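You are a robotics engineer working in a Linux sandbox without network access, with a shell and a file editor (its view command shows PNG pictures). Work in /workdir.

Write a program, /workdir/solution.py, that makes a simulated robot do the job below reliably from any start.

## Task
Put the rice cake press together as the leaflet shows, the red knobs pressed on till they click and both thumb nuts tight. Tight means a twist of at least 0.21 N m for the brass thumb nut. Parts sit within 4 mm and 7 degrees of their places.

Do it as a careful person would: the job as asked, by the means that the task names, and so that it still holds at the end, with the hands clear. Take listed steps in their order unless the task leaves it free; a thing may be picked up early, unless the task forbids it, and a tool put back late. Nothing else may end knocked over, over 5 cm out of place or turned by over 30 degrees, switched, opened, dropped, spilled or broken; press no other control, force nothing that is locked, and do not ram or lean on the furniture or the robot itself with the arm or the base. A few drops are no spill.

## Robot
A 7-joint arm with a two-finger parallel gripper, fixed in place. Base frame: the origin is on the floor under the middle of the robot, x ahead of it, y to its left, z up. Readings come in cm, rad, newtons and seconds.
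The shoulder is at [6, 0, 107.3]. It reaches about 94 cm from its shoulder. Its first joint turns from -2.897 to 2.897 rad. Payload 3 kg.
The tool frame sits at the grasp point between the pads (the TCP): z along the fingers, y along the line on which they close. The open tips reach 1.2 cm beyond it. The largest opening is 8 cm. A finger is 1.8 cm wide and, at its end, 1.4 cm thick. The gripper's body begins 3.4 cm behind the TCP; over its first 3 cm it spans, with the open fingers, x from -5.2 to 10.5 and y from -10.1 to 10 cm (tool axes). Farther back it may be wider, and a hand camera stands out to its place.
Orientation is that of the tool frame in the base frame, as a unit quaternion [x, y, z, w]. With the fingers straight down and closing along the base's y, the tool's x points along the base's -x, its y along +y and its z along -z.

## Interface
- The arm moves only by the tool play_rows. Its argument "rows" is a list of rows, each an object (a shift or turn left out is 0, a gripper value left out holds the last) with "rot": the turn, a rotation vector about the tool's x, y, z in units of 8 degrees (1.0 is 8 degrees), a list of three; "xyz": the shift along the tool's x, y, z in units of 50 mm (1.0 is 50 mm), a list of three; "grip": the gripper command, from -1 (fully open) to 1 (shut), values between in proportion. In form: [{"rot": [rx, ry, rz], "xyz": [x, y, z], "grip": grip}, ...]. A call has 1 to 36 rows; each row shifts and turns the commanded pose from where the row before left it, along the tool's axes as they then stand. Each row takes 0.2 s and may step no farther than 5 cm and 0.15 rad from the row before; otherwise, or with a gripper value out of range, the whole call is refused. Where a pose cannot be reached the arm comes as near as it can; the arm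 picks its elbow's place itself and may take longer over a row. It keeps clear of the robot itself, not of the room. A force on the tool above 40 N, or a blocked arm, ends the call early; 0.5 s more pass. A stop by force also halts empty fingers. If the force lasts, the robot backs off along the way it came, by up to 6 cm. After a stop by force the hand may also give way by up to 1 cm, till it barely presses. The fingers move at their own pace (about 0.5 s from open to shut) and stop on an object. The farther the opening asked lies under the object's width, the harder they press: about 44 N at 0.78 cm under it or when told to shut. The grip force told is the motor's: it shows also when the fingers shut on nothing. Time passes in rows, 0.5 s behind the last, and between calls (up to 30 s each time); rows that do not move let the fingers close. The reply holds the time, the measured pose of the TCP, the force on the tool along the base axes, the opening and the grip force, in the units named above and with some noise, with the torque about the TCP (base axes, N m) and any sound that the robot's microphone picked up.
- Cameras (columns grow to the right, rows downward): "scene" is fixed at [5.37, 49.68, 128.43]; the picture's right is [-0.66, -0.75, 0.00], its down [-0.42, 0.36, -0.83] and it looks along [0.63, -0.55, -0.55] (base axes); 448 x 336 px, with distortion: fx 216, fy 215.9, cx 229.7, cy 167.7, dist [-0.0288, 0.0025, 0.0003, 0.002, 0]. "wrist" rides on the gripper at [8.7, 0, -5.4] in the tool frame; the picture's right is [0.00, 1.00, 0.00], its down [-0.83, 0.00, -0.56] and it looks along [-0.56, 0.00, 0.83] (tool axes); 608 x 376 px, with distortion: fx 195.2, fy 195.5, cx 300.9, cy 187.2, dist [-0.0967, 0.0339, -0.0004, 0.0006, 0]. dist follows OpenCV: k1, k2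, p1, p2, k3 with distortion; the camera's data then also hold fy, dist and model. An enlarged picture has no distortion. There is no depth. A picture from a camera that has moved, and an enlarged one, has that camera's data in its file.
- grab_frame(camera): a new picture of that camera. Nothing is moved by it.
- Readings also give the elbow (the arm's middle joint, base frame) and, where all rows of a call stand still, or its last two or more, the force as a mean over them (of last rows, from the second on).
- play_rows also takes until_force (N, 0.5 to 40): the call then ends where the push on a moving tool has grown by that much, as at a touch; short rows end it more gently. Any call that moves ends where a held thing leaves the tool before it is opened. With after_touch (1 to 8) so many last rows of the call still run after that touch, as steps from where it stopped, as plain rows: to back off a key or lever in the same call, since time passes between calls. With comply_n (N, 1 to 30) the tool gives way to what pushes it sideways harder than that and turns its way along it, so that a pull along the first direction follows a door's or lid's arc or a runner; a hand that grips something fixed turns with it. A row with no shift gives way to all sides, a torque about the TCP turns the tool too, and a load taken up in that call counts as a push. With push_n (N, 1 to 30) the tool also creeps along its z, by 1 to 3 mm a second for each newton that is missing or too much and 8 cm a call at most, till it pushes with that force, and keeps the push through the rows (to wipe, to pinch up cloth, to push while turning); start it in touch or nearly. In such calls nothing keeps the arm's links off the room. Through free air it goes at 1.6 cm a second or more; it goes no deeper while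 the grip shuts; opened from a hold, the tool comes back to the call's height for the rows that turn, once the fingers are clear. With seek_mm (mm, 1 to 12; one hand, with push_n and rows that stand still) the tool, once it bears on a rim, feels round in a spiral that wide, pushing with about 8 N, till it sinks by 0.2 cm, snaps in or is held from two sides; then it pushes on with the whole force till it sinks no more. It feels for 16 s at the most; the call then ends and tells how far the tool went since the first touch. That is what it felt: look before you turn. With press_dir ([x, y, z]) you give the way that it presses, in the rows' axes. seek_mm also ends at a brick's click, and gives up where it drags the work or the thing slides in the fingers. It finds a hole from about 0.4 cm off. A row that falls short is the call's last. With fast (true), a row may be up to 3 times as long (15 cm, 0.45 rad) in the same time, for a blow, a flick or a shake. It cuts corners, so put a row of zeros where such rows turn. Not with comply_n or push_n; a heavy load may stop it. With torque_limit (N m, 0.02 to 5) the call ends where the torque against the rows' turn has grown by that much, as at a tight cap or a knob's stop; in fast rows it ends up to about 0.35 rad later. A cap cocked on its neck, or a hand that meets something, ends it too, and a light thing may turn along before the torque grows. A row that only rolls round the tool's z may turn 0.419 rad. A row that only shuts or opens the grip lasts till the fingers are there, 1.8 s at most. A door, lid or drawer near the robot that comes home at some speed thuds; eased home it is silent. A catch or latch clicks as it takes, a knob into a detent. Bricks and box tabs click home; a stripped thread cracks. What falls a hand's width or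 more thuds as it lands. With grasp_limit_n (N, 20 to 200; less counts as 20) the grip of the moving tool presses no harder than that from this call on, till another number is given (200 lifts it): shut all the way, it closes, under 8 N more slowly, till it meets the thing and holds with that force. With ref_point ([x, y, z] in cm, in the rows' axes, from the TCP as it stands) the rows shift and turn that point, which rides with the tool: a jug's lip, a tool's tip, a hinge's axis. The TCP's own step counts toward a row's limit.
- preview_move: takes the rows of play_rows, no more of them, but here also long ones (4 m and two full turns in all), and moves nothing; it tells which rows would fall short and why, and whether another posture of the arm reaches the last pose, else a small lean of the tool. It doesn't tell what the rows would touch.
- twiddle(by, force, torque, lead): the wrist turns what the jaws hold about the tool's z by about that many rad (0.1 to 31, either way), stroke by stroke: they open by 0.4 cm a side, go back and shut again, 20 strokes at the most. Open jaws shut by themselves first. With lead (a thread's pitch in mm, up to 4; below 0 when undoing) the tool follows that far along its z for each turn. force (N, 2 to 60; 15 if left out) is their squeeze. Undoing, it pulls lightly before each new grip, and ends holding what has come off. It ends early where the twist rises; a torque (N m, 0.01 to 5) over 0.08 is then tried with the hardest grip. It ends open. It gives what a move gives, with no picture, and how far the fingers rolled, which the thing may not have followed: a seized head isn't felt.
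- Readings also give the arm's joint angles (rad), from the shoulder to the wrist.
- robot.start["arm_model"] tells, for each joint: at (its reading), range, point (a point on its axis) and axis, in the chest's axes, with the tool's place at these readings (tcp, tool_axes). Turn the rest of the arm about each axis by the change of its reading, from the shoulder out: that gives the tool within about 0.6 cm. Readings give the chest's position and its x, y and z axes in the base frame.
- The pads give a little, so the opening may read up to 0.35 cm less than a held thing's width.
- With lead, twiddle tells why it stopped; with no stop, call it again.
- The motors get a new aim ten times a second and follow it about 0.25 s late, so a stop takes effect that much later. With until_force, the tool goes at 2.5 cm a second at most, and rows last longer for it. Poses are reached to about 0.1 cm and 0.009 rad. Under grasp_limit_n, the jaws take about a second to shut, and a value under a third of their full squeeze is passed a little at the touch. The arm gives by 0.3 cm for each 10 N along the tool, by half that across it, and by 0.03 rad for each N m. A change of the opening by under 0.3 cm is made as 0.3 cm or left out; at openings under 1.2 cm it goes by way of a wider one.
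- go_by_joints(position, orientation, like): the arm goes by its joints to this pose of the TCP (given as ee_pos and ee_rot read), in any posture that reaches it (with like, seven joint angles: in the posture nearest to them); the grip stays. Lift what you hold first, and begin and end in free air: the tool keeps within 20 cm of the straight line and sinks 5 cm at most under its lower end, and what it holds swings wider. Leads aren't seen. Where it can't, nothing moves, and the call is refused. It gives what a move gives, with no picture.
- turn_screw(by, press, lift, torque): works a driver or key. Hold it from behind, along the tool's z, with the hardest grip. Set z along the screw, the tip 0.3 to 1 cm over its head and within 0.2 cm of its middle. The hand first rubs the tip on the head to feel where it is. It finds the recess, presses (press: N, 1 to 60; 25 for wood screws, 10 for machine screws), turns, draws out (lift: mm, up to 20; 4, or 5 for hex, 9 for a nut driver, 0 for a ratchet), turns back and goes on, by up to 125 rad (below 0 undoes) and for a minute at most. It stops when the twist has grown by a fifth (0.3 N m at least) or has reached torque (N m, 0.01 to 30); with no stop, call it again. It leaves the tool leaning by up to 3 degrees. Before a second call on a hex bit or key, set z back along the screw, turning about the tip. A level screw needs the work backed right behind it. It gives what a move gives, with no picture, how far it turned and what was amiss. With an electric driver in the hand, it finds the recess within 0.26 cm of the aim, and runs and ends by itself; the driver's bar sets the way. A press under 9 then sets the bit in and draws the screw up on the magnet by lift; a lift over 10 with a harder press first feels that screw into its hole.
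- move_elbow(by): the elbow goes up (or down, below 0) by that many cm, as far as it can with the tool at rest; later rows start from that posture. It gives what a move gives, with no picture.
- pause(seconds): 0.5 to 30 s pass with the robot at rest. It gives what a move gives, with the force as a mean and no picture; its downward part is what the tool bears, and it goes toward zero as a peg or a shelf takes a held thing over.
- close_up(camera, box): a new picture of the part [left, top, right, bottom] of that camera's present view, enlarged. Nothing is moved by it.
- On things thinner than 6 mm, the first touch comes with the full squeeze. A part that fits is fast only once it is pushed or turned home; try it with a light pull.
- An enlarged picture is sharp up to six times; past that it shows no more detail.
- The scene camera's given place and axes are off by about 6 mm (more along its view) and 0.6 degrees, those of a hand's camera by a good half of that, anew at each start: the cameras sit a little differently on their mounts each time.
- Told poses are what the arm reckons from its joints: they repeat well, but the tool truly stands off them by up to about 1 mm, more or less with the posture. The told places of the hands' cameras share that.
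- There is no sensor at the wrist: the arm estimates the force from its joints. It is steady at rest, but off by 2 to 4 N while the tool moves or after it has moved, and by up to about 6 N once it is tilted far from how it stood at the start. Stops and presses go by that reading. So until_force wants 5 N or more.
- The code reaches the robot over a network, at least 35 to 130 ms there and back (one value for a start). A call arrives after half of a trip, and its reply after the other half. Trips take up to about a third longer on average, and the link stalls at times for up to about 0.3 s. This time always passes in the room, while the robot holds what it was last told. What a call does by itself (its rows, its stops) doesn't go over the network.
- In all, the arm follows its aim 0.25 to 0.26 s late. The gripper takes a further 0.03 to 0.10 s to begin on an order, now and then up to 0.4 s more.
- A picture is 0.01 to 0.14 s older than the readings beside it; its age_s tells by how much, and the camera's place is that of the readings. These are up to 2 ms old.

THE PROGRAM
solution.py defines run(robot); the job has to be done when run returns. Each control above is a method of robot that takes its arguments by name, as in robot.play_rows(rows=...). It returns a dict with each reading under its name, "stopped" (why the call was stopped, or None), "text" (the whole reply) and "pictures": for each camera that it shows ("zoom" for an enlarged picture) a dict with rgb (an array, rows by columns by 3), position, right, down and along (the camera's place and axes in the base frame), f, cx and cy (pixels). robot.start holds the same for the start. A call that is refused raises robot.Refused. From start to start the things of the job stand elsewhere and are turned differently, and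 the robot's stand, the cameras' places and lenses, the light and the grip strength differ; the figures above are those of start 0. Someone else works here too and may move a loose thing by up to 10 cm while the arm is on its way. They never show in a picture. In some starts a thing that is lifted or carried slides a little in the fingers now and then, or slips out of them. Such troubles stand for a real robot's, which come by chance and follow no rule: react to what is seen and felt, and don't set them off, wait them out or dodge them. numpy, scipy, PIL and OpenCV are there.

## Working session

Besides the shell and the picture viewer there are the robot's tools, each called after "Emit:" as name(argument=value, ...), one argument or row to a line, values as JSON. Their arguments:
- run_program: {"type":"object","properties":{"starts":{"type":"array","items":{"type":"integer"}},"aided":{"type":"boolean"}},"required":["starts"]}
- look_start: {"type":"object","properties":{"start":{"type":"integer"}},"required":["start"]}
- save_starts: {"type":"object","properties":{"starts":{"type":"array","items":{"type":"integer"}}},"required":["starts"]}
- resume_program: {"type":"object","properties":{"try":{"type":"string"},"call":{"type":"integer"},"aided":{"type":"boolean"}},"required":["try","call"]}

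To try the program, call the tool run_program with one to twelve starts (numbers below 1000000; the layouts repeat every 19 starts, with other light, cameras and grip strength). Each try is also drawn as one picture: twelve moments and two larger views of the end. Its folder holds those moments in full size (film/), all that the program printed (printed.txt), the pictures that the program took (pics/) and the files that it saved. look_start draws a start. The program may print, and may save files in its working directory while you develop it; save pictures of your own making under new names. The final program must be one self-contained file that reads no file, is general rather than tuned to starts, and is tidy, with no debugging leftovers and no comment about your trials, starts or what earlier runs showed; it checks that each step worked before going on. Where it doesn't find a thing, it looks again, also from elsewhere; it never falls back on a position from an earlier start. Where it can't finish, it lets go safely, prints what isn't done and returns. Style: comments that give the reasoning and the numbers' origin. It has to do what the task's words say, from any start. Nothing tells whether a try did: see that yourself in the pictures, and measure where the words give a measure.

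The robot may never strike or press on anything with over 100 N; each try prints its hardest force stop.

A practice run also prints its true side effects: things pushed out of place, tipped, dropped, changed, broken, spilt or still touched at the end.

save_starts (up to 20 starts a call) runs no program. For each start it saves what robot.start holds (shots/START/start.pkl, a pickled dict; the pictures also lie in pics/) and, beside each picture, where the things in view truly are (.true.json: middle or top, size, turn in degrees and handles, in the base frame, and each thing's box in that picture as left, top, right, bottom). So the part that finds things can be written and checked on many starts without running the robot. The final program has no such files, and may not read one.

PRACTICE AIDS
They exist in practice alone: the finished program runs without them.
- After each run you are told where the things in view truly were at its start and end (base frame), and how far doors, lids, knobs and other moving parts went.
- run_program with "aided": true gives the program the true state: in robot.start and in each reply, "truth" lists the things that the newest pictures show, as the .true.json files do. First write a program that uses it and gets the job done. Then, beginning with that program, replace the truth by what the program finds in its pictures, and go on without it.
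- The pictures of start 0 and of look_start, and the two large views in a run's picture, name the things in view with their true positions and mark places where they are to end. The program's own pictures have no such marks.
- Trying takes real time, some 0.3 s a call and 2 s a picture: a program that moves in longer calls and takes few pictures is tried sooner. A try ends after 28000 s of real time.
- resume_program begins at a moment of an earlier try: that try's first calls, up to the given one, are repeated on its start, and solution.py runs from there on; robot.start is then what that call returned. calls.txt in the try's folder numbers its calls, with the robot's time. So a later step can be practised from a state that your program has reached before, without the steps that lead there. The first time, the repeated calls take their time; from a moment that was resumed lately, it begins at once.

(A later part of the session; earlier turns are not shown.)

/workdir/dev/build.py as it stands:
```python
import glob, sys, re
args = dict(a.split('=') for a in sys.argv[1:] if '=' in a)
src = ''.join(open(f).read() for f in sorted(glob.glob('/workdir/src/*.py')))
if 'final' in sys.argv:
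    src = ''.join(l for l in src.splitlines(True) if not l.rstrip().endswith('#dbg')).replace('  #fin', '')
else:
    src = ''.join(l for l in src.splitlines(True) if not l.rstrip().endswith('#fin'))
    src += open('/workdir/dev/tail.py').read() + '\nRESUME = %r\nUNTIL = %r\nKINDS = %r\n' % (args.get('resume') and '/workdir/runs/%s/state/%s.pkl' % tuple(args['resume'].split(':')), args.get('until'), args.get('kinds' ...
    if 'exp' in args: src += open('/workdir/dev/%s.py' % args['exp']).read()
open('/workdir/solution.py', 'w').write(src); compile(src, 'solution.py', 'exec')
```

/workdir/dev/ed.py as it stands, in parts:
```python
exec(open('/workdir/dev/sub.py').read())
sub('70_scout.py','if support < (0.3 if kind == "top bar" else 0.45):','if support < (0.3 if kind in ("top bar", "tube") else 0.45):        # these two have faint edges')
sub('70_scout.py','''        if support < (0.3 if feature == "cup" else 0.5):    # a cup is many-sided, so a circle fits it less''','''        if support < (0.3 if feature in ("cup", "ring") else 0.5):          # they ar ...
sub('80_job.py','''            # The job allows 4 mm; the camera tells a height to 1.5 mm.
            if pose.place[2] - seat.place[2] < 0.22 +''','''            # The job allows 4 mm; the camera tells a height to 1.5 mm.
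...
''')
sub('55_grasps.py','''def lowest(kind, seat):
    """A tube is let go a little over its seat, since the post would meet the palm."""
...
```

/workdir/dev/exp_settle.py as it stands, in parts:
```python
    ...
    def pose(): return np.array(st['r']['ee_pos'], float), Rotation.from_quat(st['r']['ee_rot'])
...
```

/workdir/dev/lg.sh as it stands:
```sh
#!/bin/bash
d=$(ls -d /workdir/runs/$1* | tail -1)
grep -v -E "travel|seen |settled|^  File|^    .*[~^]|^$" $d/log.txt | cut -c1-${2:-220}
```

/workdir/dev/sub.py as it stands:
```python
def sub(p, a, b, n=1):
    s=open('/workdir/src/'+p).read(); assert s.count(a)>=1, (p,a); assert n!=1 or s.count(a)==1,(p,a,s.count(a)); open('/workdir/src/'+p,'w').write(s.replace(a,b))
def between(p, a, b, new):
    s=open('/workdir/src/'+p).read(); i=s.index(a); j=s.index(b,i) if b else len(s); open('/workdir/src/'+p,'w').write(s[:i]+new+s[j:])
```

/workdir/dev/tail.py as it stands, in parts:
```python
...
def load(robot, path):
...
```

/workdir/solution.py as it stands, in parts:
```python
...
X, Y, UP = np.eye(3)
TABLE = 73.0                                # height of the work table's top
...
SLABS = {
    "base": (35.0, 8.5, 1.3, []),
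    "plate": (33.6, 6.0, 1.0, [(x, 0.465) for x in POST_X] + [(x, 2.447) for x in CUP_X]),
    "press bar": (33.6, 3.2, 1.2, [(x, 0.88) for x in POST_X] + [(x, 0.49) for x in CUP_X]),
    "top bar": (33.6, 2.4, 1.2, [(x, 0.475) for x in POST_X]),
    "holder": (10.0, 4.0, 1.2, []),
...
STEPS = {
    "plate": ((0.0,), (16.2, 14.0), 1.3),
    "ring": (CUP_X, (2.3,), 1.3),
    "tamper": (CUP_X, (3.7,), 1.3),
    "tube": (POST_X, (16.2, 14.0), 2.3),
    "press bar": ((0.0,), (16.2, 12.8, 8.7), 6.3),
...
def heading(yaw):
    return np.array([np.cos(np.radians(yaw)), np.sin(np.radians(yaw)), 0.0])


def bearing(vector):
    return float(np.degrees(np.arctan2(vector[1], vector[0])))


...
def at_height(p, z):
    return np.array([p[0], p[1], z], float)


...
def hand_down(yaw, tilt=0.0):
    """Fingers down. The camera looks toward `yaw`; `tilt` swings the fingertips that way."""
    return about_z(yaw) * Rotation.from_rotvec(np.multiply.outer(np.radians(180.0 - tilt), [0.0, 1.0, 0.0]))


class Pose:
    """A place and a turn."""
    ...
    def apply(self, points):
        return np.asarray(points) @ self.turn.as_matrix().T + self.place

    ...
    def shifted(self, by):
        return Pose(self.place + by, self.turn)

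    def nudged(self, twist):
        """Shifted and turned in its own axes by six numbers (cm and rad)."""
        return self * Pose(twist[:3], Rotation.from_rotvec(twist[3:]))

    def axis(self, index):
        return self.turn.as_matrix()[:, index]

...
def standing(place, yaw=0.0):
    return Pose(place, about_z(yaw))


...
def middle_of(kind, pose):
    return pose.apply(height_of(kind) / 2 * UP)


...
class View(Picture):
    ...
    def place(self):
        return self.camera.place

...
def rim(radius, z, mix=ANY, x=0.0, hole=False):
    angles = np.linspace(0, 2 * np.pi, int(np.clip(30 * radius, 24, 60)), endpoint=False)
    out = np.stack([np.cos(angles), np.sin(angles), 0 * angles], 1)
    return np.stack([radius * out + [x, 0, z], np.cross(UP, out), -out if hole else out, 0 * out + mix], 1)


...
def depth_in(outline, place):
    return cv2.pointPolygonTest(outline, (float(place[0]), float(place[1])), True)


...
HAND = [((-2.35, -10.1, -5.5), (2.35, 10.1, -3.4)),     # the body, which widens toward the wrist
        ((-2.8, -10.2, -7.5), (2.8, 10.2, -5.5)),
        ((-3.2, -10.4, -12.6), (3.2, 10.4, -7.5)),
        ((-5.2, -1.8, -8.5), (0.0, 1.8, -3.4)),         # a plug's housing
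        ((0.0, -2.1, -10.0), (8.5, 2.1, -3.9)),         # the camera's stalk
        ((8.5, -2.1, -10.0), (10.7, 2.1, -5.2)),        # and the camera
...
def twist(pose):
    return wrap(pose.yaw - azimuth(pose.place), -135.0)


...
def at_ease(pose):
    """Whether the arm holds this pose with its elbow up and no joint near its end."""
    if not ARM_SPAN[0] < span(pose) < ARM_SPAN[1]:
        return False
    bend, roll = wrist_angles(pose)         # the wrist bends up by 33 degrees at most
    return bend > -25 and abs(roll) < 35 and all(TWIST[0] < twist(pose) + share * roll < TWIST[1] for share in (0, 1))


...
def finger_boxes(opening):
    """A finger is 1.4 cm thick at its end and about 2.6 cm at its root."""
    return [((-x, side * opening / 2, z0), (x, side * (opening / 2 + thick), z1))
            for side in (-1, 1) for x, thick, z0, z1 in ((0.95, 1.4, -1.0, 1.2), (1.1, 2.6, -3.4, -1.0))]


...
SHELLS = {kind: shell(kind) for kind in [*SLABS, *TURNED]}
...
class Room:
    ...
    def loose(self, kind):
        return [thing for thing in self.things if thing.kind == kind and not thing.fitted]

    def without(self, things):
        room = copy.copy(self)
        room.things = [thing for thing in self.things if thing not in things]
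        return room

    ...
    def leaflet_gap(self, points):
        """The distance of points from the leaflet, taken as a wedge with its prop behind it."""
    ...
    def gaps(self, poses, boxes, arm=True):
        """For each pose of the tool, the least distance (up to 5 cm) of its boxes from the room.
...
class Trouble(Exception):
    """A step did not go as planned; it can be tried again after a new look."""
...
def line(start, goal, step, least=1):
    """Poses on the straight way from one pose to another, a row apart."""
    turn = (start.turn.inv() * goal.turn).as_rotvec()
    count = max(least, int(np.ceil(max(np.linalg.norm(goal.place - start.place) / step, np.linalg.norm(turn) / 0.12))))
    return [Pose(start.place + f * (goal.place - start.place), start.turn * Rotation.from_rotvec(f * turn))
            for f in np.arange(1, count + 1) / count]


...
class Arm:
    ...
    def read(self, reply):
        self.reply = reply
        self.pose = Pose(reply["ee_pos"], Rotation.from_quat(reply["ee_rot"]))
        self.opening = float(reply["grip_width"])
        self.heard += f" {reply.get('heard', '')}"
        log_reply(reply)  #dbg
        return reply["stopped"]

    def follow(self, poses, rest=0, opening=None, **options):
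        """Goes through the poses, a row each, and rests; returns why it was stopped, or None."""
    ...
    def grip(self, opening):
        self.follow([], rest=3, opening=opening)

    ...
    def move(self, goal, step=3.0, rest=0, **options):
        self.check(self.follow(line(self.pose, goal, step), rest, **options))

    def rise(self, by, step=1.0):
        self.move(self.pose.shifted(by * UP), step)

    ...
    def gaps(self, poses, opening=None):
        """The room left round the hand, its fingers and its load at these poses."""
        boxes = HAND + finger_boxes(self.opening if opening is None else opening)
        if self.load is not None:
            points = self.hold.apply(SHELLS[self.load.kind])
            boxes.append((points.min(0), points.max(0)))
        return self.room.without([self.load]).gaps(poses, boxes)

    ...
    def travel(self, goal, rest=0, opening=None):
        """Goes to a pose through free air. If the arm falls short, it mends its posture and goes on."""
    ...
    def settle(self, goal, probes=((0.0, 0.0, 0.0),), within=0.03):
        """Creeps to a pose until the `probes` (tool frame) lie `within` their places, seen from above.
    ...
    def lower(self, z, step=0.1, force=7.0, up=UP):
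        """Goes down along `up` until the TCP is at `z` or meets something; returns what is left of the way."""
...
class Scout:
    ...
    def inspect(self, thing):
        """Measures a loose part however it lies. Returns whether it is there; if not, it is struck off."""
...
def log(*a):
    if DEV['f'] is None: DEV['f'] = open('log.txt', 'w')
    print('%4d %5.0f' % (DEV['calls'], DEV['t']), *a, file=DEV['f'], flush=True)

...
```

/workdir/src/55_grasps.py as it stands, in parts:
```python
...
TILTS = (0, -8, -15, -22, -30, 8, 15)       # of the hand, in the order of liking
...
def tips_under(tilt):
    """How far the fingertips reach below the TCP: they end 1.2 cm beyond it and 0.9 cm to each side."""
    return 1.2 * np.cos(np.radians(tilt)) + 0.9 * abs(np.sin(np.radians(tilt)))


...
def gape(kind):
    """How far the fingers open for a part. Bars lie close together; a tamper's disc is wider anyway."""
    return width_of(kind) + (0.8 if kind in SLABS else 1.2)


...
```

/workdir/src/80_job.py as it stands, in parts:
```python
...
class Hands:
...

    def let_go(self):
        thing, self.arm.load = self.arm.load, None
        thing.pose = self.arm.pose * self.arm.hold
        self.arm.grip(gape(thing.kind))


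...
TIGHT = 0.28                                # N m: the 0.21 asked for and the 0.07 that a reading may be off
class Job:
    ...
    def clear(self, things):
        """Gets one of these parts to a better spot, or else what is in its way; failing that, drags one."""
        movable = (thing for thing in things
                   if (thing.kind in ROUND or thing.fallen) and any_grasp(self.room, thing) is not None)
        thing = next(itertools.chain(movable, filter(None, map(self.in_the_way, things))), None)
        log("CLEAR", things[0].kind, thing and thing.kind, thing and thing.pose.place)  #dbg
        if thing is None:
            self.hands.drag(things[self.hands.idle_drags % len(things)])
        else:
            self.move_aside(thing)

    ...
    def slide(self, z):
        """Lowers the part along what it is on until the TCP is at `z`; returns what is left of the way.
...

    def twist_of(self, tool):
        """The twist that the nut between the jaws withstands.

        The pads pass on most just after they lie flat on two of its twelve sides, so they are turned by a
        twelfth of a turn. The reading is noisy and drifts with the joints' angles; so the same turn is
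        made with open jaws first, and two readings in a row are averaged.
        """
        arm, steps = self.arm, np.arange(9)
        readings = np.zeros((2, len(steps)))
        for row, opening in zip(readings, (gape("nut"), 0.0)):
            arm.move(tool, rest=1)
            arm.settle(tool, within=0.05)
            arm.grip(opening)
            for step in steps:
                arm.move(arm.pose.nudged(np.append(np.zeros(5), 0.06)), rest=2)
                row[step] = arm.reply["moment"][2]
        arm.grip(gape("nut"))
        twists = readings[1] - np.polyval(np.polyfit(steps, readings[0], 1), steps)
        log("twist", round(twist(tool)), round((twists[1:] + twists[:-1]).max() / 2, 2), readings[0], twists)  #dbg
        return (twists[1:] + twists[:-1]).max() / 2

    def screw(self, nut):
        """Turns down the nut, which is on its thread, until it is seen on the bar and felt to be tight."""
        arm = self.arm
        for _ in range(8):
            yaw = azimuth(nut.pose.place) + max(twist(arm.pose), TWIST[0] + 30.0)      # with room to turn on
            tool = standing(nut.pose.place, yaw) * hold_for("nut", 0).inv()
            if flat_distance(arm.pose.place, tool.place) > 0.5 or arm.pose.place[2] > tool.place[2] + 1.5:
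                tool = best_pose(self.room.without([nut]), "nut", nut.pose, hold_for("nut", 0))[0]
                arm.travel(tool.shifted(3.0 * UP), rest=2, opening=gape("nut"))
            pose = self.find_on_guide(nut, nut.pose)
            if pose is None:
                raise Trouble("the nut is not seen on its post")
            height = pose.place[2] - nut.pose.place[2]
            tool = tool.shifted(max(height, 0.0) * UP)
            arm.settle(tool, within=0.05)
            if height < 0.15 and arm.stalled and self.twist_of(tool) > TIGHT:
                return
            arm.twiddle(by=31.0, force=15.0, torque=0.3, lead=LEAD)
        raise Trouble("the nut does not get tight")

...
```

View /workdir/runs/054_start23/film.png

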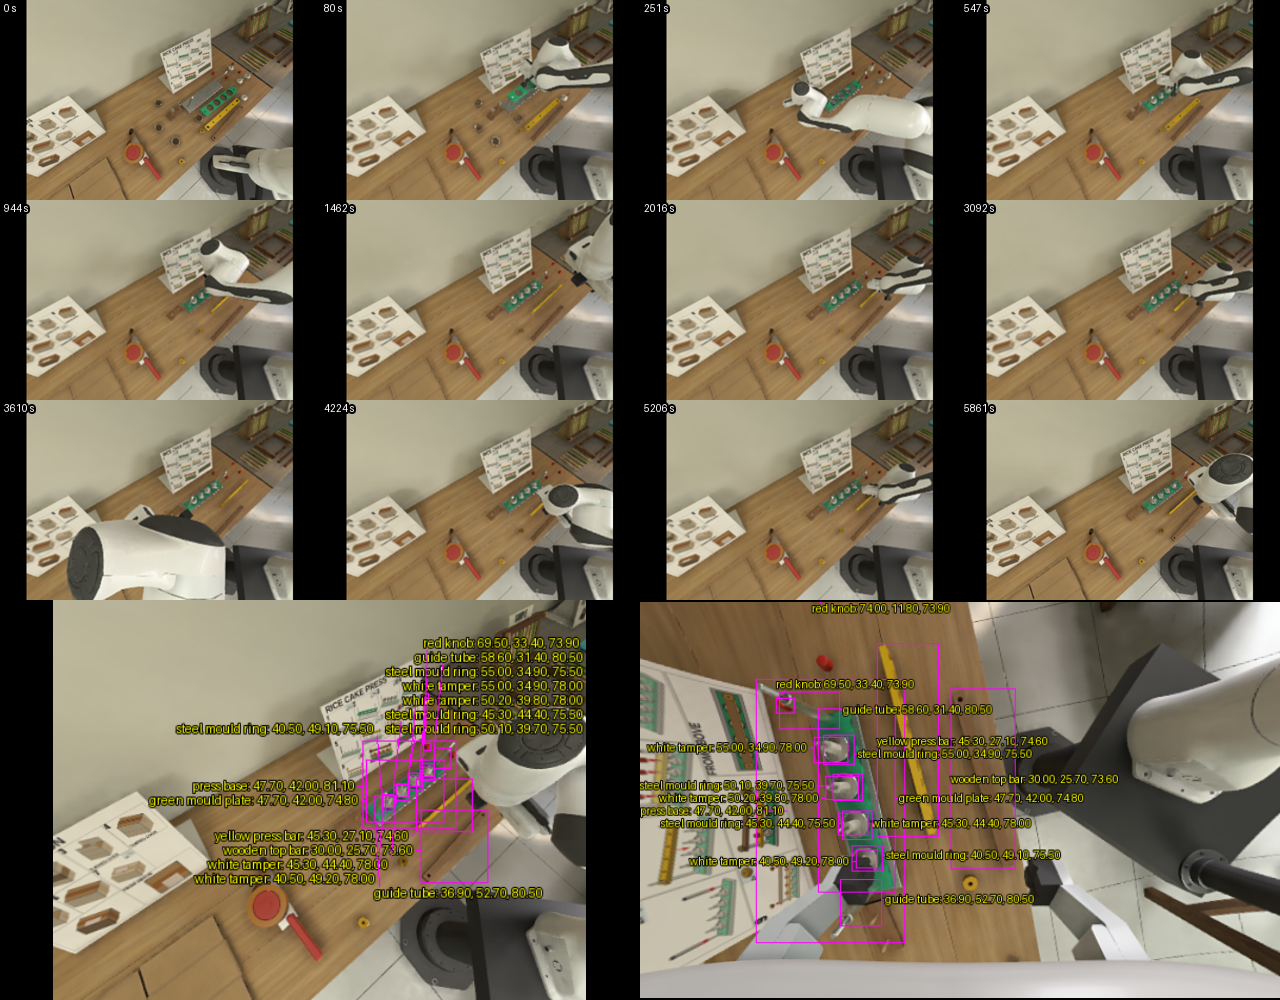

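```bash
cd /workdir; ls dev; for e in e3 e5 e6; do echo "--- $e"; cat dev/$e.py; done; ls runs/054_start23/fits | grep inspect | head -3; for s in 21 33 38 39 41 46; do echo == $s; dev/lg.sh 054_start$s 160 | grep -E "TROUBLE|twist|leant|mount"; done
```

```text
base.py
build.py
d1.py
d2.py
d3.py
d4.py
d5.py
d6.py
dl.py
e1.py
e2.py
e3.py
e4.py
e5.py
e6.py
e7.py
e8.py
ed.py
exp_settle.py
exp_survey.py
ext.py
eye13.npy
fk.py
geo.py
geo2.py
geo3.py
lg.sh
lib.py
lint.py
m1.py
mc.py
mkstate.py
mont.py
montage0.py
ov.py
sim.py
st.py
sub.py
t1.py
t10.py
t11.py
t12.py
t13.py
t14.py
t15.py
t16.py
t17.py
t2.py
t3.py
t3b.py
t4.py
t5.py
t6.py
t7.py
t8.py
t9.py
tail.py
truth.py
--- e3

# sabotage: let the first part of each kind fall during its carry
_travel = Arm.travel
SAB = dict(done=set(), rng=None, kinds=KINDS.split(',') if KINDS else None)
def travel(self, goal, rest=0, opening=None):
    if SAB['rng'] is None: SAB['rng'] = np.random.default_rng(int(abs(self.pose.place[0] * 1000 + self.pose.place[1] * 100)))
    rng = SAB['rng']; th = self.load
    if th is not None and not th.fallen and not th.fitted and th.kind not in SAB['done'] and (SAB['kinds'] is None or th.kind.replace(' ', '') in SAB['kinds']):
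        SAB['done'].add(th.kind)
        way = self.route(goal, self.opening); n = int(rng.integers(3, 12)); n = min(n, len(way) - 1)
        poses = [self.pose] + way[:n + 1]
        steps = [a.inv() * b for a, b in zip(poses, poses[1:])]
        rows = [{"xyz": (s.place / 5).tolist(), "rot": (s.turn.as_rotvec(degrees=True) / 8).tolist()} for s in steps]
        rows[max(n - 1, 0)]['grip'] = float(max(1 - (self.opening + 1.6) / 4, -1))
        self.read(self.robot.play_rows(rows=rows)); log('SABOTAGE', th.kind, self.pose.place)
        self.grip(0.0); self.check(None)
    return _travel(self, goal, rest, opening)
Arm.travel = travel
--- e5
def run(robot):
    robot = Counted(robot); job = load(robot, RESUME)
    thing = job.room.loose('plate')[0]; thing.pose = job.seat('plate', 0).shifted(6.9 * UP); thing.fitted = True; job.begun = thing
    job.step('plate', 0.0)
--- e6
_load = load
def load(robot, path):
    job = _load(robot, path); job.arm.rise(3.0); job.scout.survey(); return job
0186_inspect_tamper_0.jpg
0194_inspect_tamper_0.jpg
0212_inspect_tamper_0.jpg
== 21
  24    46 mount [-2.14  1.98  0.71] [-4.81 -2.42 -1.97] 0.9767441860465116
 158   276 TROUBLE the tamper has moved [52.93  6.11 82.3 ] 3.0 
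 524  1021    ! the twist at the wrist rose to the torque asked for [35.8, 46.03, 88.68] [0.5, 2.0, -0.9] 4.44 {'fingers rolled': 5.428, 'strokes': 5}
 550  1051 twist -47 0.41 [ 0.1   0.05  0.1  -0.01 -0.03  0.04  0.03  0.1   0.14] [0.3  0.52 0.29 0.3  0.09 0.27 0.1  0.18 0.23]
 580  1240    ! the twist at the wrist rose to the torque asked for [58.32, 25.54, 88.78] [2.1, 2.9, -0.5] 4.55 {'fingers rolled': 5.236, 'strokes': 4}
 607  1271 twist -45 0.4 [-0.01  0.11 -0.01 -0.07 -0.02  0.05  0.08 -0.02 -0.07] [0.37 0.42 0.37 0.28 0.26 0.34 0.19 0.2  0.28]
 642  1320 twist 69 0.13 [ 0.06 -0.03 -0.02  0.08  0.1   0.07  0.05 -0.02  0.  ] [ 0.12  0.12  0.08  0.19 -0.02  0.1  -0.04  0.12 -0.1 ]
 643  1331    ! the twist at the wrist rose to the torque asked for [35.84, 46.09, 88.7] [0.0, 1.2, 0.6] 4.25 {'fingers rolled': 0.017, 'strokes': 2}
 668  1360 twist 36 0.39 [ 0.12 -0.06 -0.06 -0.03 -0.11 -0.15  0.09 -0.01 -0.11] [ 0.41  0.38  0.24  0.14  0.13  0.42  0.32  0.03 -0.01]
== 33
  22    38 mount [-0.26  2.91  3.2 ] [ 1.05  4.75 -0.97] 0.8712871287128713
  26    56 TROUBLE the plate has moved [52.79 24.01 75.76] 6.8 
 560  1072    ! the twist at the wrist rose to the torque asked for [49.84, 40.04, 88.84] [-1.6, -0.5, -1.1] 4.32 {'fingers rolled': 5.69, 'strokes': 4}
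 590  1107 twist -67 0.33 [-0.02 -0.05 -0.06 -0.03  0.   -0.06 -0.03  0.04 -0.06] [ 0.31  0.35  0.3   0.14  0.16  0.03 -0.03  0.   -0.07]
 623  1300    ! the twist at the wrist rose to the torque asked for [71.9, 19.17, 88.7] [1.3, 0.2, 0.2] 4.62 {'fingers rolled': 4.852, 'strokes': 4}
 653  1336 twist 31 0.47 [-0.18 -0.22 -0.08 -0.06  0.02 -0.08  0.03  0.13  0.12] [ 0.41  0.53  0.42  0.17  0.27  0.08  0.09 -0.03 -0.02]
 684  1378 twist 82 0.31 [-0.03  0.03 -0.01 -0.09 -0.06  0.   -0.12 -0.08 -0.08] [-0.11 -0.09 -0.12  0.29  0.28  0.19  0.32  0.18  0.44]
== 38
  22    38 mount [-0.51 -1.76 12.8 ] [-1.79  3.08  3.88] 0.8554216867469879
  31    64 TROUBLE the plate slipped out [63.98  2.44 94.21] 0.0 
 538   957 TROUBLE the knob slipped out [ 72.69 -35.26  89.55] 0.0 
 687  1359    ! the twist at the wrist rose to the torque asked for [73.93, 10.86, 88.7] [0.1, -3.3, -0.2] 4.32 {'fingers rolled': 2.182, 'strokes': 3}
 713  1390 twist -31 0.37 [ 0.16 -0.01  0.02  0.13  0.07  0.09  0.09 -0.04  0.2 ] [ 0.35  0.38  0.24  0.18  0.18  0.21  0.07 -0.12 -0.07]
 724  1403 TROUBLE the nut slipped out [71.28 23.75 86.19] 0.0 
 771  1628    ! the twist at the wrist rose to the torque asked for [74.9, -19.54, 88.74] [0.5, -2.9, -0.2] 4.57 {'fingers rolled': 5.061, 'strokes': 4}
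 796  1658 twist -31 0.37 [ 0.12  0.11  0.13  0.16  0.18  0.09  0.35  0.02 -0.05] [0.28 0.42 0.23 0.28 0.24 0.26 0.21 0.42 0.32]
 826  1702 twist 71 0.55 [ 0.18  0.1   0.23  0.12  0.05 -0.02  0.04  0.01 -0.02] [-0.31 -0.38 -0.1   0.09  0.62  0.48  0.5   0.31  0.36]
== 39
  22    39 mount [-2.43  1.99  2.1 ] [ 3.29 -2.88  1.52] 0.5085714285714286
  22    39 TROUBLE the pictures of the plate do not agree [35.42 45.16 91.16] 7.99 
  46    79 mount [-3.36  1.61  2.02] [1.08 0.32 1.35] 0.8333333333333334
 106   186 TROUBLE the ring slipped out [21.32 52.69 85.67] 0.0 
 129   234 TROUBLE the ring has moved [21.63 52.58 77.08] 6.01 
 564  1078    ! the twist at the wrist rose to the torque asked for [34.18, 55.95, 88.74] [0.7, 2.2, -0.2] 4.55 {'fingers rolled': 3.037, 'strokes': 4}
 590  1109 twist 44 0.58 [ 0.04  0.04 -0.05  0.05 -0.01  0.03  0.02  0.12 -0.07] [0.58 0.59 0.51 0.6  0.55 0.34 0.51 0.38 0.27]
 603  1125 TROUBLE the nut slipped out [26.89 59.17 92.65] 0.0 
 653  1341    ! the twist at the wrist rose to the torque asked for [56.49, 35.1, 88.68] [-0.1, 2.8, 0.0] 4.55 {'fingers rolled': 3.176, 'strokes': 3}
 678  1370 twist -70 0.58 [ 0.06 -0.02  0.04  0.14 -0.01  0.02  0.01  0.07  0.07] [ 0.05 -0.11 -0.14 -0.29 -0.1   0.41  0.3   0.5   0.65]
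 709  1416 twist 62 0.31 [ 0.08  0.02  0.1   0.08 -0.03 -0.07  0.05  0.07  0.  ] [ 0.34  0.28  0.27  0.14  0.28  0.    0.02  0.01 -0.23]
== 41
  22    35 mount [ 0.14 -0.55  8.24] [-2.76  6.06  2.48] 0.926829268292683
  96   167 TROUBLE the ring has moved [44.52 48.39 77.06] 6.0 
 536  1010    ! the twist at the wrist rose to the torque asked for [71.27, 23.15, 88.68] [1.3, -0.5, 0.5] 4.54 {'fingers rolled': 2.793, 'strokes': 3}
 563  1041 twist -35 0.48 [-0.01 -0.07 -0.07 -0.12 -0.1   0.   -0.07 -0.14 -0.15] [0.07 0.3  0.42 0.43 0.48 0.47 0.44 0.5  0.4 ]
 609  1278    ! the twist at the wrist rose to the torque asked for [69.84, -7.25, 88.62] [0.7, -0.4, 0.8] 4.48 {'fingers rolled': 4.957, 'strokes': 6}
 639  1312 twist 29 0.46 [-0.07 -0.14 -0.16 -0.14 -0.01 -0.15 -0.14 -0.11 -0.06] [ 0.46  0.46  0.27  0.39  0.12  0.23  0.31  0.24 -0.11]
 669  1351 twist 56 0.67 [-0.06 -0.07 -0.18 -0.08 -0.07 -0.11 -0.14 -0.14 -0.1 ] [ 0.17  0.09 -0.06 -0.23  0.35  0.59  0.75  0.54  0.53]
== 46
  22    38 mount [3.97 1.32 1.89] [ 4.02  3.16 -4.14] 1.0
  56   114 TROUBLE the plate has moved [41.63 42.86 75.67] 6.8 
 552  1037    ! the twist at the wrist rose to the torque asked for [57.22, 42.19, 88.73] [-1.2, -0.4, 0.0] 4.32 {'fingers rolled': 1.623, 'strokes': 3}
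 576  1064 twist 42 0.4 [0.06 0.14 0.13 0.13 0.21 0.08 0.05 0.12 0.25] [ 0.32  0.42  0.38  0.21  0.25  0.05  0.15 -0.07 -0.11]
 609  1271    ! the twist at the wrist rose to the torque asked for [78.55, 20.51, 88.68] [-1.6, 0.1, 0.4] 4.46 {'fingers rolled': 4.328, 'strokes': 4}
 633  1299 twist 97 0.39 [0.16 0.11 0.02 0.17 0.11 0.1  0.12 0.07 0.2 ] [0.35 0.43 0.24 0.37 0.37 0.3  0.11 0.23 0.09]
 659  1331 twist 83 0.22 [0.23 0.15 0.07 0.07 0.09 0.09 0.07 0.   0.18] [ 0.23  0.18  0.2   0.23  0.08  0.04  0.16 -0.05 -0.06]
 660  1375    ! the twist at the wrist rose to the torque asked for [57.19, 42.15, 88.66] [0.1, -0.1, -0.5] 4.48 {'fingers rolled': 3.229, 'strokes': 6}
 690  1408 twist 29 0.19 [0.13 0.04 0.13 0.07 0.15 0.14 0.13 0.08 0.08] [ 0.2   0.18  0.03 -0.01  0.05  0.   -0.24 -0.16 -0.28]
 691  1422    ! the twist at the wrist rose to the torque asked for [57.23, 42.19, 88.7] [-0.9, 0.3, -0.5] 4.32 {'fingers rolled': 0.768, 'strokes': 2}
 717  1451 twist -56 0.23 [0.13 0.15 0.21 0.09 0.08 0.06 0.09 0.04 0.08] [ 0.1   0.2   0.13  0.27  0.19  0.11  0.   -0.   -0.08]
 718  1510    ! the twist at the wrist rose to the torque asked for [57.19, 42.22, 88.54] [-0.6, -0.4, 0.0] 4.46 {'fingers rolled': 7.121, 'strokes': 7}
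 746  1541 twist 37 0.35 [0.19 0.06 0.12 0.14 0.16 0.07 0.05 0.   0.14] [0.29 0.32 0.38 0.19 0.4  0.28 0.14 0.05 0.1 ]
```

```bash
cd /workdir; python3 - <<'EOF'
import pickle, numpy as np, cv2
vs=pickle.load(open('runs/054_start23/views/0394_inspect_press_bar.pkl','rb'))
ims=[(v['image']/80*np.array([160,120,76])*.85).clip(0,255).astype(np.uint8)[...,::-1] for v in vs]
print([i.shape for i in ims])
ims=[cv2.resize(i,(608,376)) for i in ims]
cv2.imwrite('v/edge.png',np.vstack([np.hstack(ims[:2]),np.hstack(ims[2:])]))
EOF
```

```text
[(378, 608, 3), (378, 608, 3), (378, 608, 3), (378, 608, 3)]
```

View /workdir/v/edge.png

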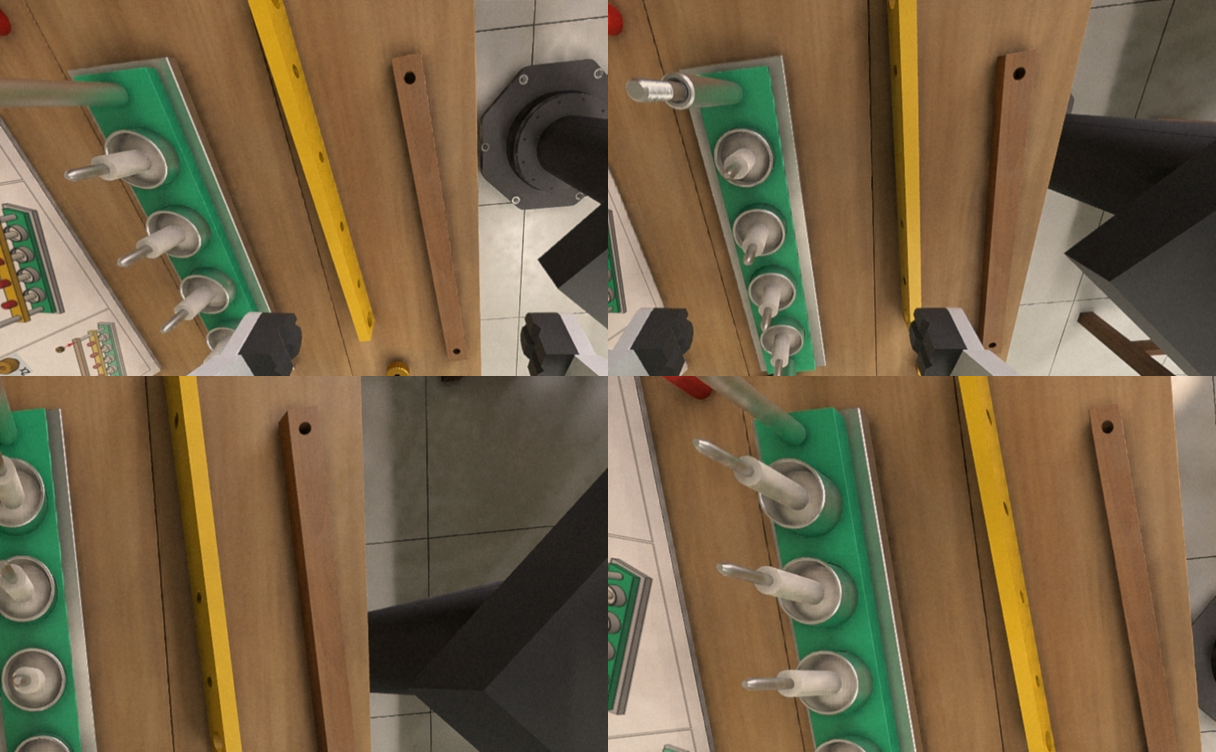

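```bash
cd /workdir; dev/lg.sh 054_start46 200 | awk '/===== nut0/{p=1} p' | grep -E "after|twist|gripped|heard|=====" ; grep -h -o "'heard': [^}]*" runs/05[24]*/log.txt runs/049*/log.txt | sed 's/[0-9.]\+/N/g' | sort | uniq -c; cat dev/e7.py
```

```text
 520   856 ===== nut0
 527   866 gripped nut 2.73 28.5
 543   885 after nut [0.   0.   0.75] 0.71 0.0
 544   885 after nut [0.   0.   0.75] 0.7 0.0
 546   946 after nut [-0.   -0.02  0.34] 0.71 0.0
 549  1010 after nut [ 0.   -0.04  0.  ] 0.75 0.0
 552  1037    ! the twist at the wrist rose to the torque asked for [57.22, 42.19, 88.73] [-1.2, -0.4, 0.0] 4.32 {'fingers rolled': 1.623, 'strokes': 3}
 553  1037 after nut [0.   0.04 0.01] 0.7 0.0
 576  1064 twist 42 0.4 [0.06 0.14 0.13 0.13 0.21 0.08 0.05 0.12 0.25] [ 0.32  0.42  0.38  0.21  0.25  0.05  0.15 -0.07 -0.11]
 577  1066 ===== nut1
 584  1077 gripped nut 2.92 29.1
 600  1100 after nut [-0.   0.   0.7] 0.75 0.0
 601  1100 after nut [-0.    0.01  0.7 ] 0.74 0.0
 603  1163 after nut [-0.   -0.02  0.42] 0.7 0.0
 605  1232 after nut [ 0.   -0.03  0.04] 0.71 0.0
 609  1271    ! the twist at the wrist rose to the torque asked for [78.55, 20.51, 88.68] [-1.6, 0.1, 0.4] 4.46 {'fingers rolled': 4.328, 'strokes': 4}
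 610  1271 after nut [ 0.    0.04 -0.02] 0.64 0.0
 633  1299 twist 97 0.39 [0.16 0.11 0.02 0.17 0.11 0.1  0.12 0.07 0.2 ] [0.35 0.43 0.24 0.37 0.37 0.3  0.11 0.23 0.09]
 635  1303 after nut [ 0.    0.02 -0.04] 0.73 0.0
 659  1331 twist 83 0.22 [0.23 0.15 0.07 0.07 0.09 0.09 0.07 0.   0.18] [ 0.23  0.18  0.2   0.23  0.08  0.04  0.16 -0.05 -0.06]
 660  1375    ! the twist at the wrist rose to the torque asked for [57.19, 42.15, 88.66] [0.1, -0.1, -0.5] 4.48 {'fingers rolled': 3.229, 'strokes': 6}
 661  1375 after nut [ 0.    0.03 -0.04] 0.7 0.0
 690  1408 twist 29 0.19 [0.13 0.04 0.13 0.07 0.15 0.14 0.13 0.08 0.08] [ 0.2   0.18  0.03 -0.01  0.05  0.   -0.24 -0.16 -0.28]
 691  1422    ! the twist at the wrist rose to the torque asked for [57.23, 42.19, 88.7] [-0.9, 0.3, -0.5] 4.32 {'fingers rolled': 0.768, 'strokes': 2}
 692  1422 after nut [ 0.   -0.01 -0.04] 0.69 0.0
 717  1451 twist -56 0.23 [0.13 0.15 0.21 0.09 0.08 0.06 0.09 0.04 0.08] [ 0.1   0.2   0.13  0.27  0.19  0.11  0.   -0.   -0.08]
 718  1510    ! the twist at the wrist rose to the torque asked for [57.19, 42.22, 88.54] [-0.6, -0.4, 0.0] 4.46 {'fingers rolled': 7.121, 'strokes': 7}
 719  1510 after nut [-0.    0.07 -0.03] 0.74 0.0
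 746  1541 twist 37 0.35 [0.19 0.06 0.12 0.14 0.16 0.07 0.05 0.   0.14] [0.29 0.32 0.38 0.19 0.4  0.28 0.14 0.05 0.1 ]
     88 'heard': 'snap'
      8 'heard': 'thud'
def run(robot):
    robot = Counted(robot); job = load(robot, RESUME); arm = job.arm
    def tr(show=False):
        out = []
        for cam in ('wrist', 'scene'):
            r = robot.grab_frame(camera=cam)
            if show: log(cam, [t['name'] for t in r['truth']], r['truth'][0])
            out += [(t['yaw'], t['centre']) for t in r['truth'] if 'nut' in t['name'] and flat_distance(t['centre'], arm.pose.place) < 3]
            if out: break
        return out
    def roll(by, rest=2):
        arm.read(robot.play_rows(rows=[dict(rot=[0, 0, float(np.degrees(by) / 8)])] + [dict()] * rest))
    def seen():
        arm.rise(2.5); t = tr(); arm.rise(-2.5); return t
    log(tr(True)); log('before', seen())
    r = robot.twiddle(by=31.0, force=15.0, torque=0.3, lead=LEAD); arm.read(r); log('twiddled', seen())
    seat = job.seat('nut', min(POST_X, key=lambda x: flat_distance(job.seat('nut', x).place, arm.pose.place))); log(seat.place, arm.pose.place, arm.pose.tilt)
    tool = standing(at_height(arm.pose.place, seat.place[2]), arm.pose.yaw) * hold_for('nut', 0).inv()
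    for stroke in range(8):
        arm.settle(tool, within=0.04); arm.grip(gape('nut') if stroke in (0, 7) else 0.0); out = []; y0 = arm.pose.yaw
        for turn in range(10):
            roll(0.06); out.append(arm.reply['moment'][2])
        f = arm.reply['finger_force'], arm.opening, round(wrap(arm.pose.yaw - y0)), arm.reply['force']
        arm.grip(gape('nut'))
        log('stroke', stroke, out, 'mean', round(np.mean(out), 2), f, seen())
        roll(-0.3, 0); roll(-0.3)
```

```bash
cd /workdir; for d in runs/054_start*; do echo $d $(grep "gripped nut" $d/log.txt | awk '{print $NF}' | tr '\n' ' ') '|' $(grep -E "^ *[0-9]+ +[0-9]+ twist" $d/log.txt | awk '{print $5}' | tr '\n' ' '); done
```

```text
runs/054_start21 23.7 23.8 | 0.41 0.4 0.13 0.39
runs/054_start23 |
runs/054_start24 42.5 43.0 43.6 | 0.56 0.5 0.54
runs/054_start25 36.5 36.1 | 0.69 0.33 0.43
runs/054_start30 26.8 26.8 26.9 | 0.33 0.22 0.29 0.37
runs/054_start33 28.2 28.0 | 0.33 0.47 0.31
runs/054_start36 40.5 40.7 | 0.48 0.68 0.32
runs/054_start38 30.9 30.7 30.5 | 0.37 0.37 0.55
runs/054_start39 38.4 37.7 38.2 | 0.58 0.58 0.31
runs/054_start41 41.1 41.4 41.2 | 0.48 0.46 0.67
runs/054_start46 28.5 29.1 | 0.4 0.39 0.22 0.19 0.23 0.35
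runs/054_start47 |
```

```bash
cd /workdir; cat > /tmp/ed1.py <<'EOF'
exec(open('/workdir/dev/sub.py').read())
f='55_grasps.py'
open('/workdir/src/'+f,'a').write('''

def topple_for(room, thing):
    """How shut fingertips can tip over a bar that stands on its edge, as (tool's pose, shift); or None.

    It is to fall toward the side with more room, at worst onto another loose bar.
    """
    if thing.kind not in SLABS or abs(thing.pose.axis(1)[2]) < 0.85:
        return None
    room, points, middle = room.without([thing]), thing.points(), middle_of(thing.kind, thing.pose)
    _, width, thickness, _ = SLABS[thing.kind]
    yaw, top = bearing(thing.pose.axis(0)), middle[2] + width / 2
    bars = [bar for kind in STEPS if kind in SLABS for bar in room.loose(kind)]
    options = []
    for way in (heading(yaw + 90), heading(yaw - 90)):
        flat = standing(at_height(middle + (width + thickness) / 2 * way, TABLE), yaw).apply(SHELLS[thing.kind])
        free, bars_apart = (cKDTree(r.points()[:, :2]).query(flat[:, :2])[0].min() for r in (room, room.without(bars)))
        if min(bars_apart, room.leaflet_gap(flat).min(), min(depth_in(room.table, point) for point in flat)) < 0.6:
            continue
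        # The fingertips rise as the bar's rim does, or their friction would hold it down and it would slide.
        shift = 2.8 * way + 1.1 * UP
        for turn, tilt in itertools.product((90, -90), TILTS):
            start = at_height(middle + ((points - middle) @ way).min() * way - 1.6 * way, top - 1.1)
            hand = hand_down(yaw + turn, tilt)
            tool = Pose(start + (tips_under(tilt) * UP - 1.2 * at_height(hand.apply(UP), 0.0)), hand)
            if at_ease(tool) and room.gaps([tool, tool.shifted(shift)], HAND + finger_boxes(0.0)).min() > 0.25:
                options.append((min(free, 3.0) - abs(tilt) / 30, tool, shift))
    return max(options, key=lambda option: option[0])[1:] if options else None
''')
f='80_job.py'
sub(f,'''    def let_go(self):''','''    def topple(self, thing, tool, shift):
        """Tips over a bar that stands on its edge, with shut fingertips against its upper rim."""
        arm = self.arm
        arm.travel(tool.shifted(2.0 * UP), rest=1, opening=0.0)
        arm.settle(tool.shifted(2.0 * UP), within=0.1)
        if arm.lower(tool.place[2], 0.3) < 0.25:
            arm.follow(line(arm.pose, tool.shifted(shift), 0.2), until_force=10.0)
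        log("TOPPLE", thing.kind, shift, arm.pose.place - tool.place, round(tool.tilt))  #dbg
        arm.rise(3.0)
        thing.pose = thing.pose.shifted(at_height(shift, 0.0))
        if not self.scout.inspect(thing):
            raise Trouble(f"the {thing.kind} is not where it should have fallen")

    def let_go(self):''')
sub(f,'''        """Gets one of these parts to a better spot, or else what is in its way; failing that, drags one."""
''','''        """Gets one of these parts to a better spot, or else what is in its way; failing that, drags one."""
        for thing in things:
            push = topple_for(self.room, thing)
            if push is not None:
                return self.hands.topple(thing, *push)
''')
between(f,'    def twist_of(self, tool):','    def screw(self, nut):','''    def is_tight(self, tool):
        """Whether the nut between the jaws withstands the twist that is asked for.

        The pads pass on most just after they lie flat on two of its twelve sides, so they are turned by up
        to a twelfth of a turn. The reading is noisy and drifts with the joints' angles; so the same turn is
        made with open jaws first, and two readings in a row are averaged.
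        """
        arm, steps = self.arm, np.arange(9)

        def readings(opening):
            arm.move(tool, rest=1)
            arm.settle(tool, within=0.05)
            arm.grip(opening)
            for _ in steps:
                arm.move(arm.pose.nudged(np.append(np.zeros(5), 0.06)), rest=2)
                yield arm.reply["moment"][2]

        idle = np.polyval(np.polyfit(steps, list(readings(gape("nut"))), 1), steps)
        twists = [0.0]
        for reading, zero in zip(readings(0.0), idle):
            twists.append(reading - zero)
            if np.mean(twists[-2:]) > TIGHT:
                break
        arm.grip(gape("nut"))
        log("twist", round(twist(tool)), round(np.mean(twists[-2:]), 2), np.array(twists))  #dbg
        return np.mean(twists[-2:]) > TIGHT

''')
sub(f,'''arm.stalled and self.twist_of(tool) > TIGHT:''','''arm.stalled and self.is_tight(tool):''')
EOF
python3 /tmp/ed1.py; python3 dev/build.py final; python3 dev/lint.py solution.py; python3 dev/build.py resume=054_start23:pressbar0 until=knob0
```

```text
once: ['__mul__']
attr never read: set()
```

Emit:
resume_program(
  try="054_start23",
  call=356,
)

```text
start 23: the program ran to its end; ended at 810 s after 70 calls; force stops 0; side effects: none; picture: runs/055_start23/film.png
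truly, at the start (base frame, cm): press base middle [47.7, 42.0, 81.1], turned -44.0 degrees; green mould plate middle [45.3, 30.1, 73.5], turned -46.0 degrees; yellow press bar middle [35.5, 28.7, 73.6], turned -44.0 degrees; wooden top bar middle [30.0, 25.7, 73.6], turned -41.0 degrees; steel mould ring middle [19.5, 70.0, 74.2], turned -69.0 degrees; white tamper middle [64.0, 13.7, 76.7], turned 87.0 degrees; steel mould ring middle [13.0, 58.7, 74.2], turned 103.0 degrees; white tamper middle [69.7, 6.7, 76.7], turned 16.0 degrees; steel mould ring middle [29.3, 45.5, 74.2], turned 19.0 degrees; white tamper middle [76.7, 18.7, 76.7], turned -152.0 degrees; steel mould ring middle [36.4, 73.1, 74.2], turned 176.0 degrees; white tamper middle [49.7, 12.7, 76.7], turned -68.0 degrees; guide tube middle [28.8, 62.9, 79.4], turned -38.0 degrees; guide tube middle [33.5, 59.2, 79.4], turned -38.0 degrees; red knob middle [69.5, 33.4, 73.9], turned 129.0 degrees; red knob middle [74.0, 11.8, 73.9], turned -69.0 degrees
truly, at the end (base frame, cm): press base middle [47.7, 42.0, 81.1], turned -44.0 degrees; green mould plate middle [47.7, 42.0, 74.8], turned -44.0 degrees; yellow press bar middle [47.7, 42.1, 79.9], turned -44.0 degrees; wooden top bar middle [30.0, 25.7, 73.6], turned -41.0 degrees; white tamper middle [45.3, 44.4, 78.0], turned 115.0 degrees; white tamper middle [50.2, 39.8, 78.0], turned 51.0 degrees; steel mould ring middle [40.5, 49.1, 75.5], turned 72.0 degrees; white tamper middle [55.0, 34.9, 78.0], turned -124.0 degrees; white tamper middle [40.5, 49.2, 78.0], turned 41.0 degrees; guide tube middle [58.6, 31.4, 80.5], turned -79.0 degrees; guide tube middle [36.8, 52.7, 80.5], turned -46.0 degrees; red knob middle [69.5, 33.4, 73.9], turned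 129.0 degrees; red knob middle [74.0, 11.8, 73.9], turned -69.0 degrees; brass thumb nut middle [3.0, 54.4, 73.8], turned 120.0 degrees; brass thumb nut middle [21.7, 43.3, 73.8], turned -126.0 degrees; leaflet middle [67.2, 55.6, 86.3], turned -45.0 degrees
Looking again, since the press bar slipped out.
```

```bash
cd /workdir; dev/lg.sh 055_start23 180 | grep -v -E "travel|settled" | head -60
```

```text
 356   683 ===== pressbar0
 358   688 slab press bar [0.94]
 358   688 located press bar [35.36 28.59 73.  ] -43.85 0.88
 358   688 grasp press bar -88 0 34.4
 360   693 last look [-0.    0.16  0.  ] 0.87
 363   697 gripped press bar 3.16 34.2
 364   697 hold press bar [ 0.    0.04 -0.01] -0.3 0.84 3.16 
 366   700    ! stopped in row 7: the held thing left the tool; the commanded pose is  [45.1, 27.16, 84.05] [-1.3, -0.3, -1.4] 0.0 {}
 366   700 TROUBLE the press bar slipped out [45.1  27.16 84.05] 0.0 
 377   719 slab base [0.36, 0.89]
 377   719 slab top bar [0.6, 0.6]
 385   733 inspect nut [27.5 36.6 73.8] 0.0 -> [27.5  35.76 74.09] lean 38 0.28
 385   733 suspects press bar [(array([39., 25.]), 138, 0.93), (array([35., 29.]), 138, 0.64), (array([51., 15.]), 138, 0.27)]
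 393   750 inspect press bar [39.3 25.2 73.6] 0.0 -> [38.75 25.49 73.63] lean 0 0.84
 395   763 slab press bar [0.79]
 395   763 located press bar [38.75 25.46 73.  ] -42.43 0.86
 395   763 grasp press bar -80 0 34.9
 397   768 last look [-0.    0.05  0.  ] 0.64
 399   772 gripped press bar 3.16 34.4
 400   772 hold press bar [-0.    0.04 -0.02] -0.5 0.58 3.16 
 403   777 measured post [58.54 31.49 73.  ] [-0.02  0.02] 0.92 from [-5.3 -4.4 12. ]
 405   780 measured post [36.75 52.67 73.  ] [-0.03 -0.01] 0.81 from [-5.1 -4.3 12.1]
 405   780 posts apart 30.383
 405   780 aim press bar -90 0
 406   780 hold press bar [-0. -0.  0.] 0.0 0.64 3.16 
 408   783 hold press bar [-0.   -0.    0.01] -0.2 0.63 3.16 
 413   790 hold press bar [ 0.    0.   -0.01] 0.1 0.64 3.16 
 413   790 thread press bar 16.2 depth 0.58
 413   790 level 0.06 [-0.2, -0.2, -0.4]
 416   796 hold press bar [-0. -0.  0.] -0.0 0.7 3.16 
 416   796 thread press bar 12.8 depth 0.63
 416   796 level 0.07 [-0.1, 0.4, -1.2]
 421   803 hold press bar [0. 0. 0.] -0.0 0.64 3.16 
 421   803 thread press bar 8.7 depth 0.53
 421   803 level 0.08 [0.4, -1.0, -1.0]
 423   807 home press bar 0.08 [0.2, -0.2, -2.5]
 425   808 after press bar [-0.    0.07  0.02] 0.64 -0.3
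 426   810 ===== knob0
 426   810 real 197 cpu 26
```

```bash
cd /workdir; python3 dev/build.py resume=054_start23:pressbar0 until=knob0 exp=e6
```

```text
(no output)
```

Emit:
resume_program(
  try="054_start23",
  call=367,
)

```text
start 23: the program ran to its end; ended at 1738 s after 472 calls; force stops 0; side effects: none; picture: runs/056_start23/film.png
truly, at the start (base frame, cm): press base middle [47.7, 42.0, 81.1], turned -44.0 degrees; green mould plate middle [45.3, 30.1, 73.5], turned -46.0 degrees; yellow press bar middle [35.5, 28.7, 73.6], turned -44.0 degrees; wooden top bar middle [30.0, 25.7, 73.6], turned -41.0 degrees; steel mould ring middle [19.5, 70.0, 74.2], turned -69.0 degrees; white tamper middle [64.0, 13.7, 76.7], turned 87.0 degrees; steel mould ring middle [13.0, 58.7, 74.2], turned 103.0 degrees; white tamper middle [69.7, 6.7, 76.7], turned 16.0 degrees; steel mould ring middle [29.3, 45.5, 74.2], turned 19.0 degrees; white tamper middle [76.7, 18.7, 76.7], turned -152.0 degrees; steel mould ring middle [36.4, 73.1, 74.2], turned 176.0 degrees; white tamper middle [49.7, 12.7, 76.7], turned -68.0 degrees; guide tube middle [28.8, 62.9, 79.4], turned -38.0 degrees; guide tube middle [33.5, 59.2, 79.4], turned -38.0 degrees; red knob middle [69.5, 33.4, 73.9], turned 129.0 degrees; red knob middle [74.0, 11.8, 73.9], turned -69.0 degrees
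truly, at the end (base frame, cm): press base middle [47.7, 42.0, 81.1], turned -44.0 degrees; green mould plate middle [47.7, 42.0, 74.8], turned -44.0 degrees; yellow press bar middle [47.8, 42.0, 79.9], turned 136.0 degrees; wooden top bar middle [30.0, 25.7, 73.6], turned -41.0 degrees; steel mould ring middle [50.1, 39.7, 75.5], turned -106.0 degrees; white tamper middle [45.3, 44.4, 78.0], turned 115.0 degrees; steel mould ring middle [45.3, 44.4, 75.5], turned 70.0 degrees; white tamper middle [50.2, 39.7, 78.0], turned 51.0 degrees; white tamper middle [55.0, 34.9, 78.0], turned -124.0 degrees; steel mould ring middle [55.0, 34.9, 75.5], turned 144.0 degrees; white tamper middle [40.5, 49.2, 78.0], turned 41.0 degrees; guide tube middle [36.9, 52.7, 80.5], turned -48.0 degrees; brass thumb nut middle [3.0, 54.4, 73.8], turned 120.0 degrees; brass thumb nut middle [21.7, 43.3, 73.8], turned -126.0 degrees; leaflet middle [67.2, 55.6, 86.3], turned -45.0 degrees; peg board middle [31.2, 61.1, 75.0], turned -39.0 degrees
Looking again, since no press bar is to be seen.
Looking again, since the press bar has moved.
Looking again, since the press bar has moved.
Looking again, since the press bar has moved.
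Looking again, since the press bar has moved.
```

```bash
cd /workdir; python3 dev/build.py resume=054_start47:pressbar0 until=knob0 exp=e6
```

```text
(no output)
```

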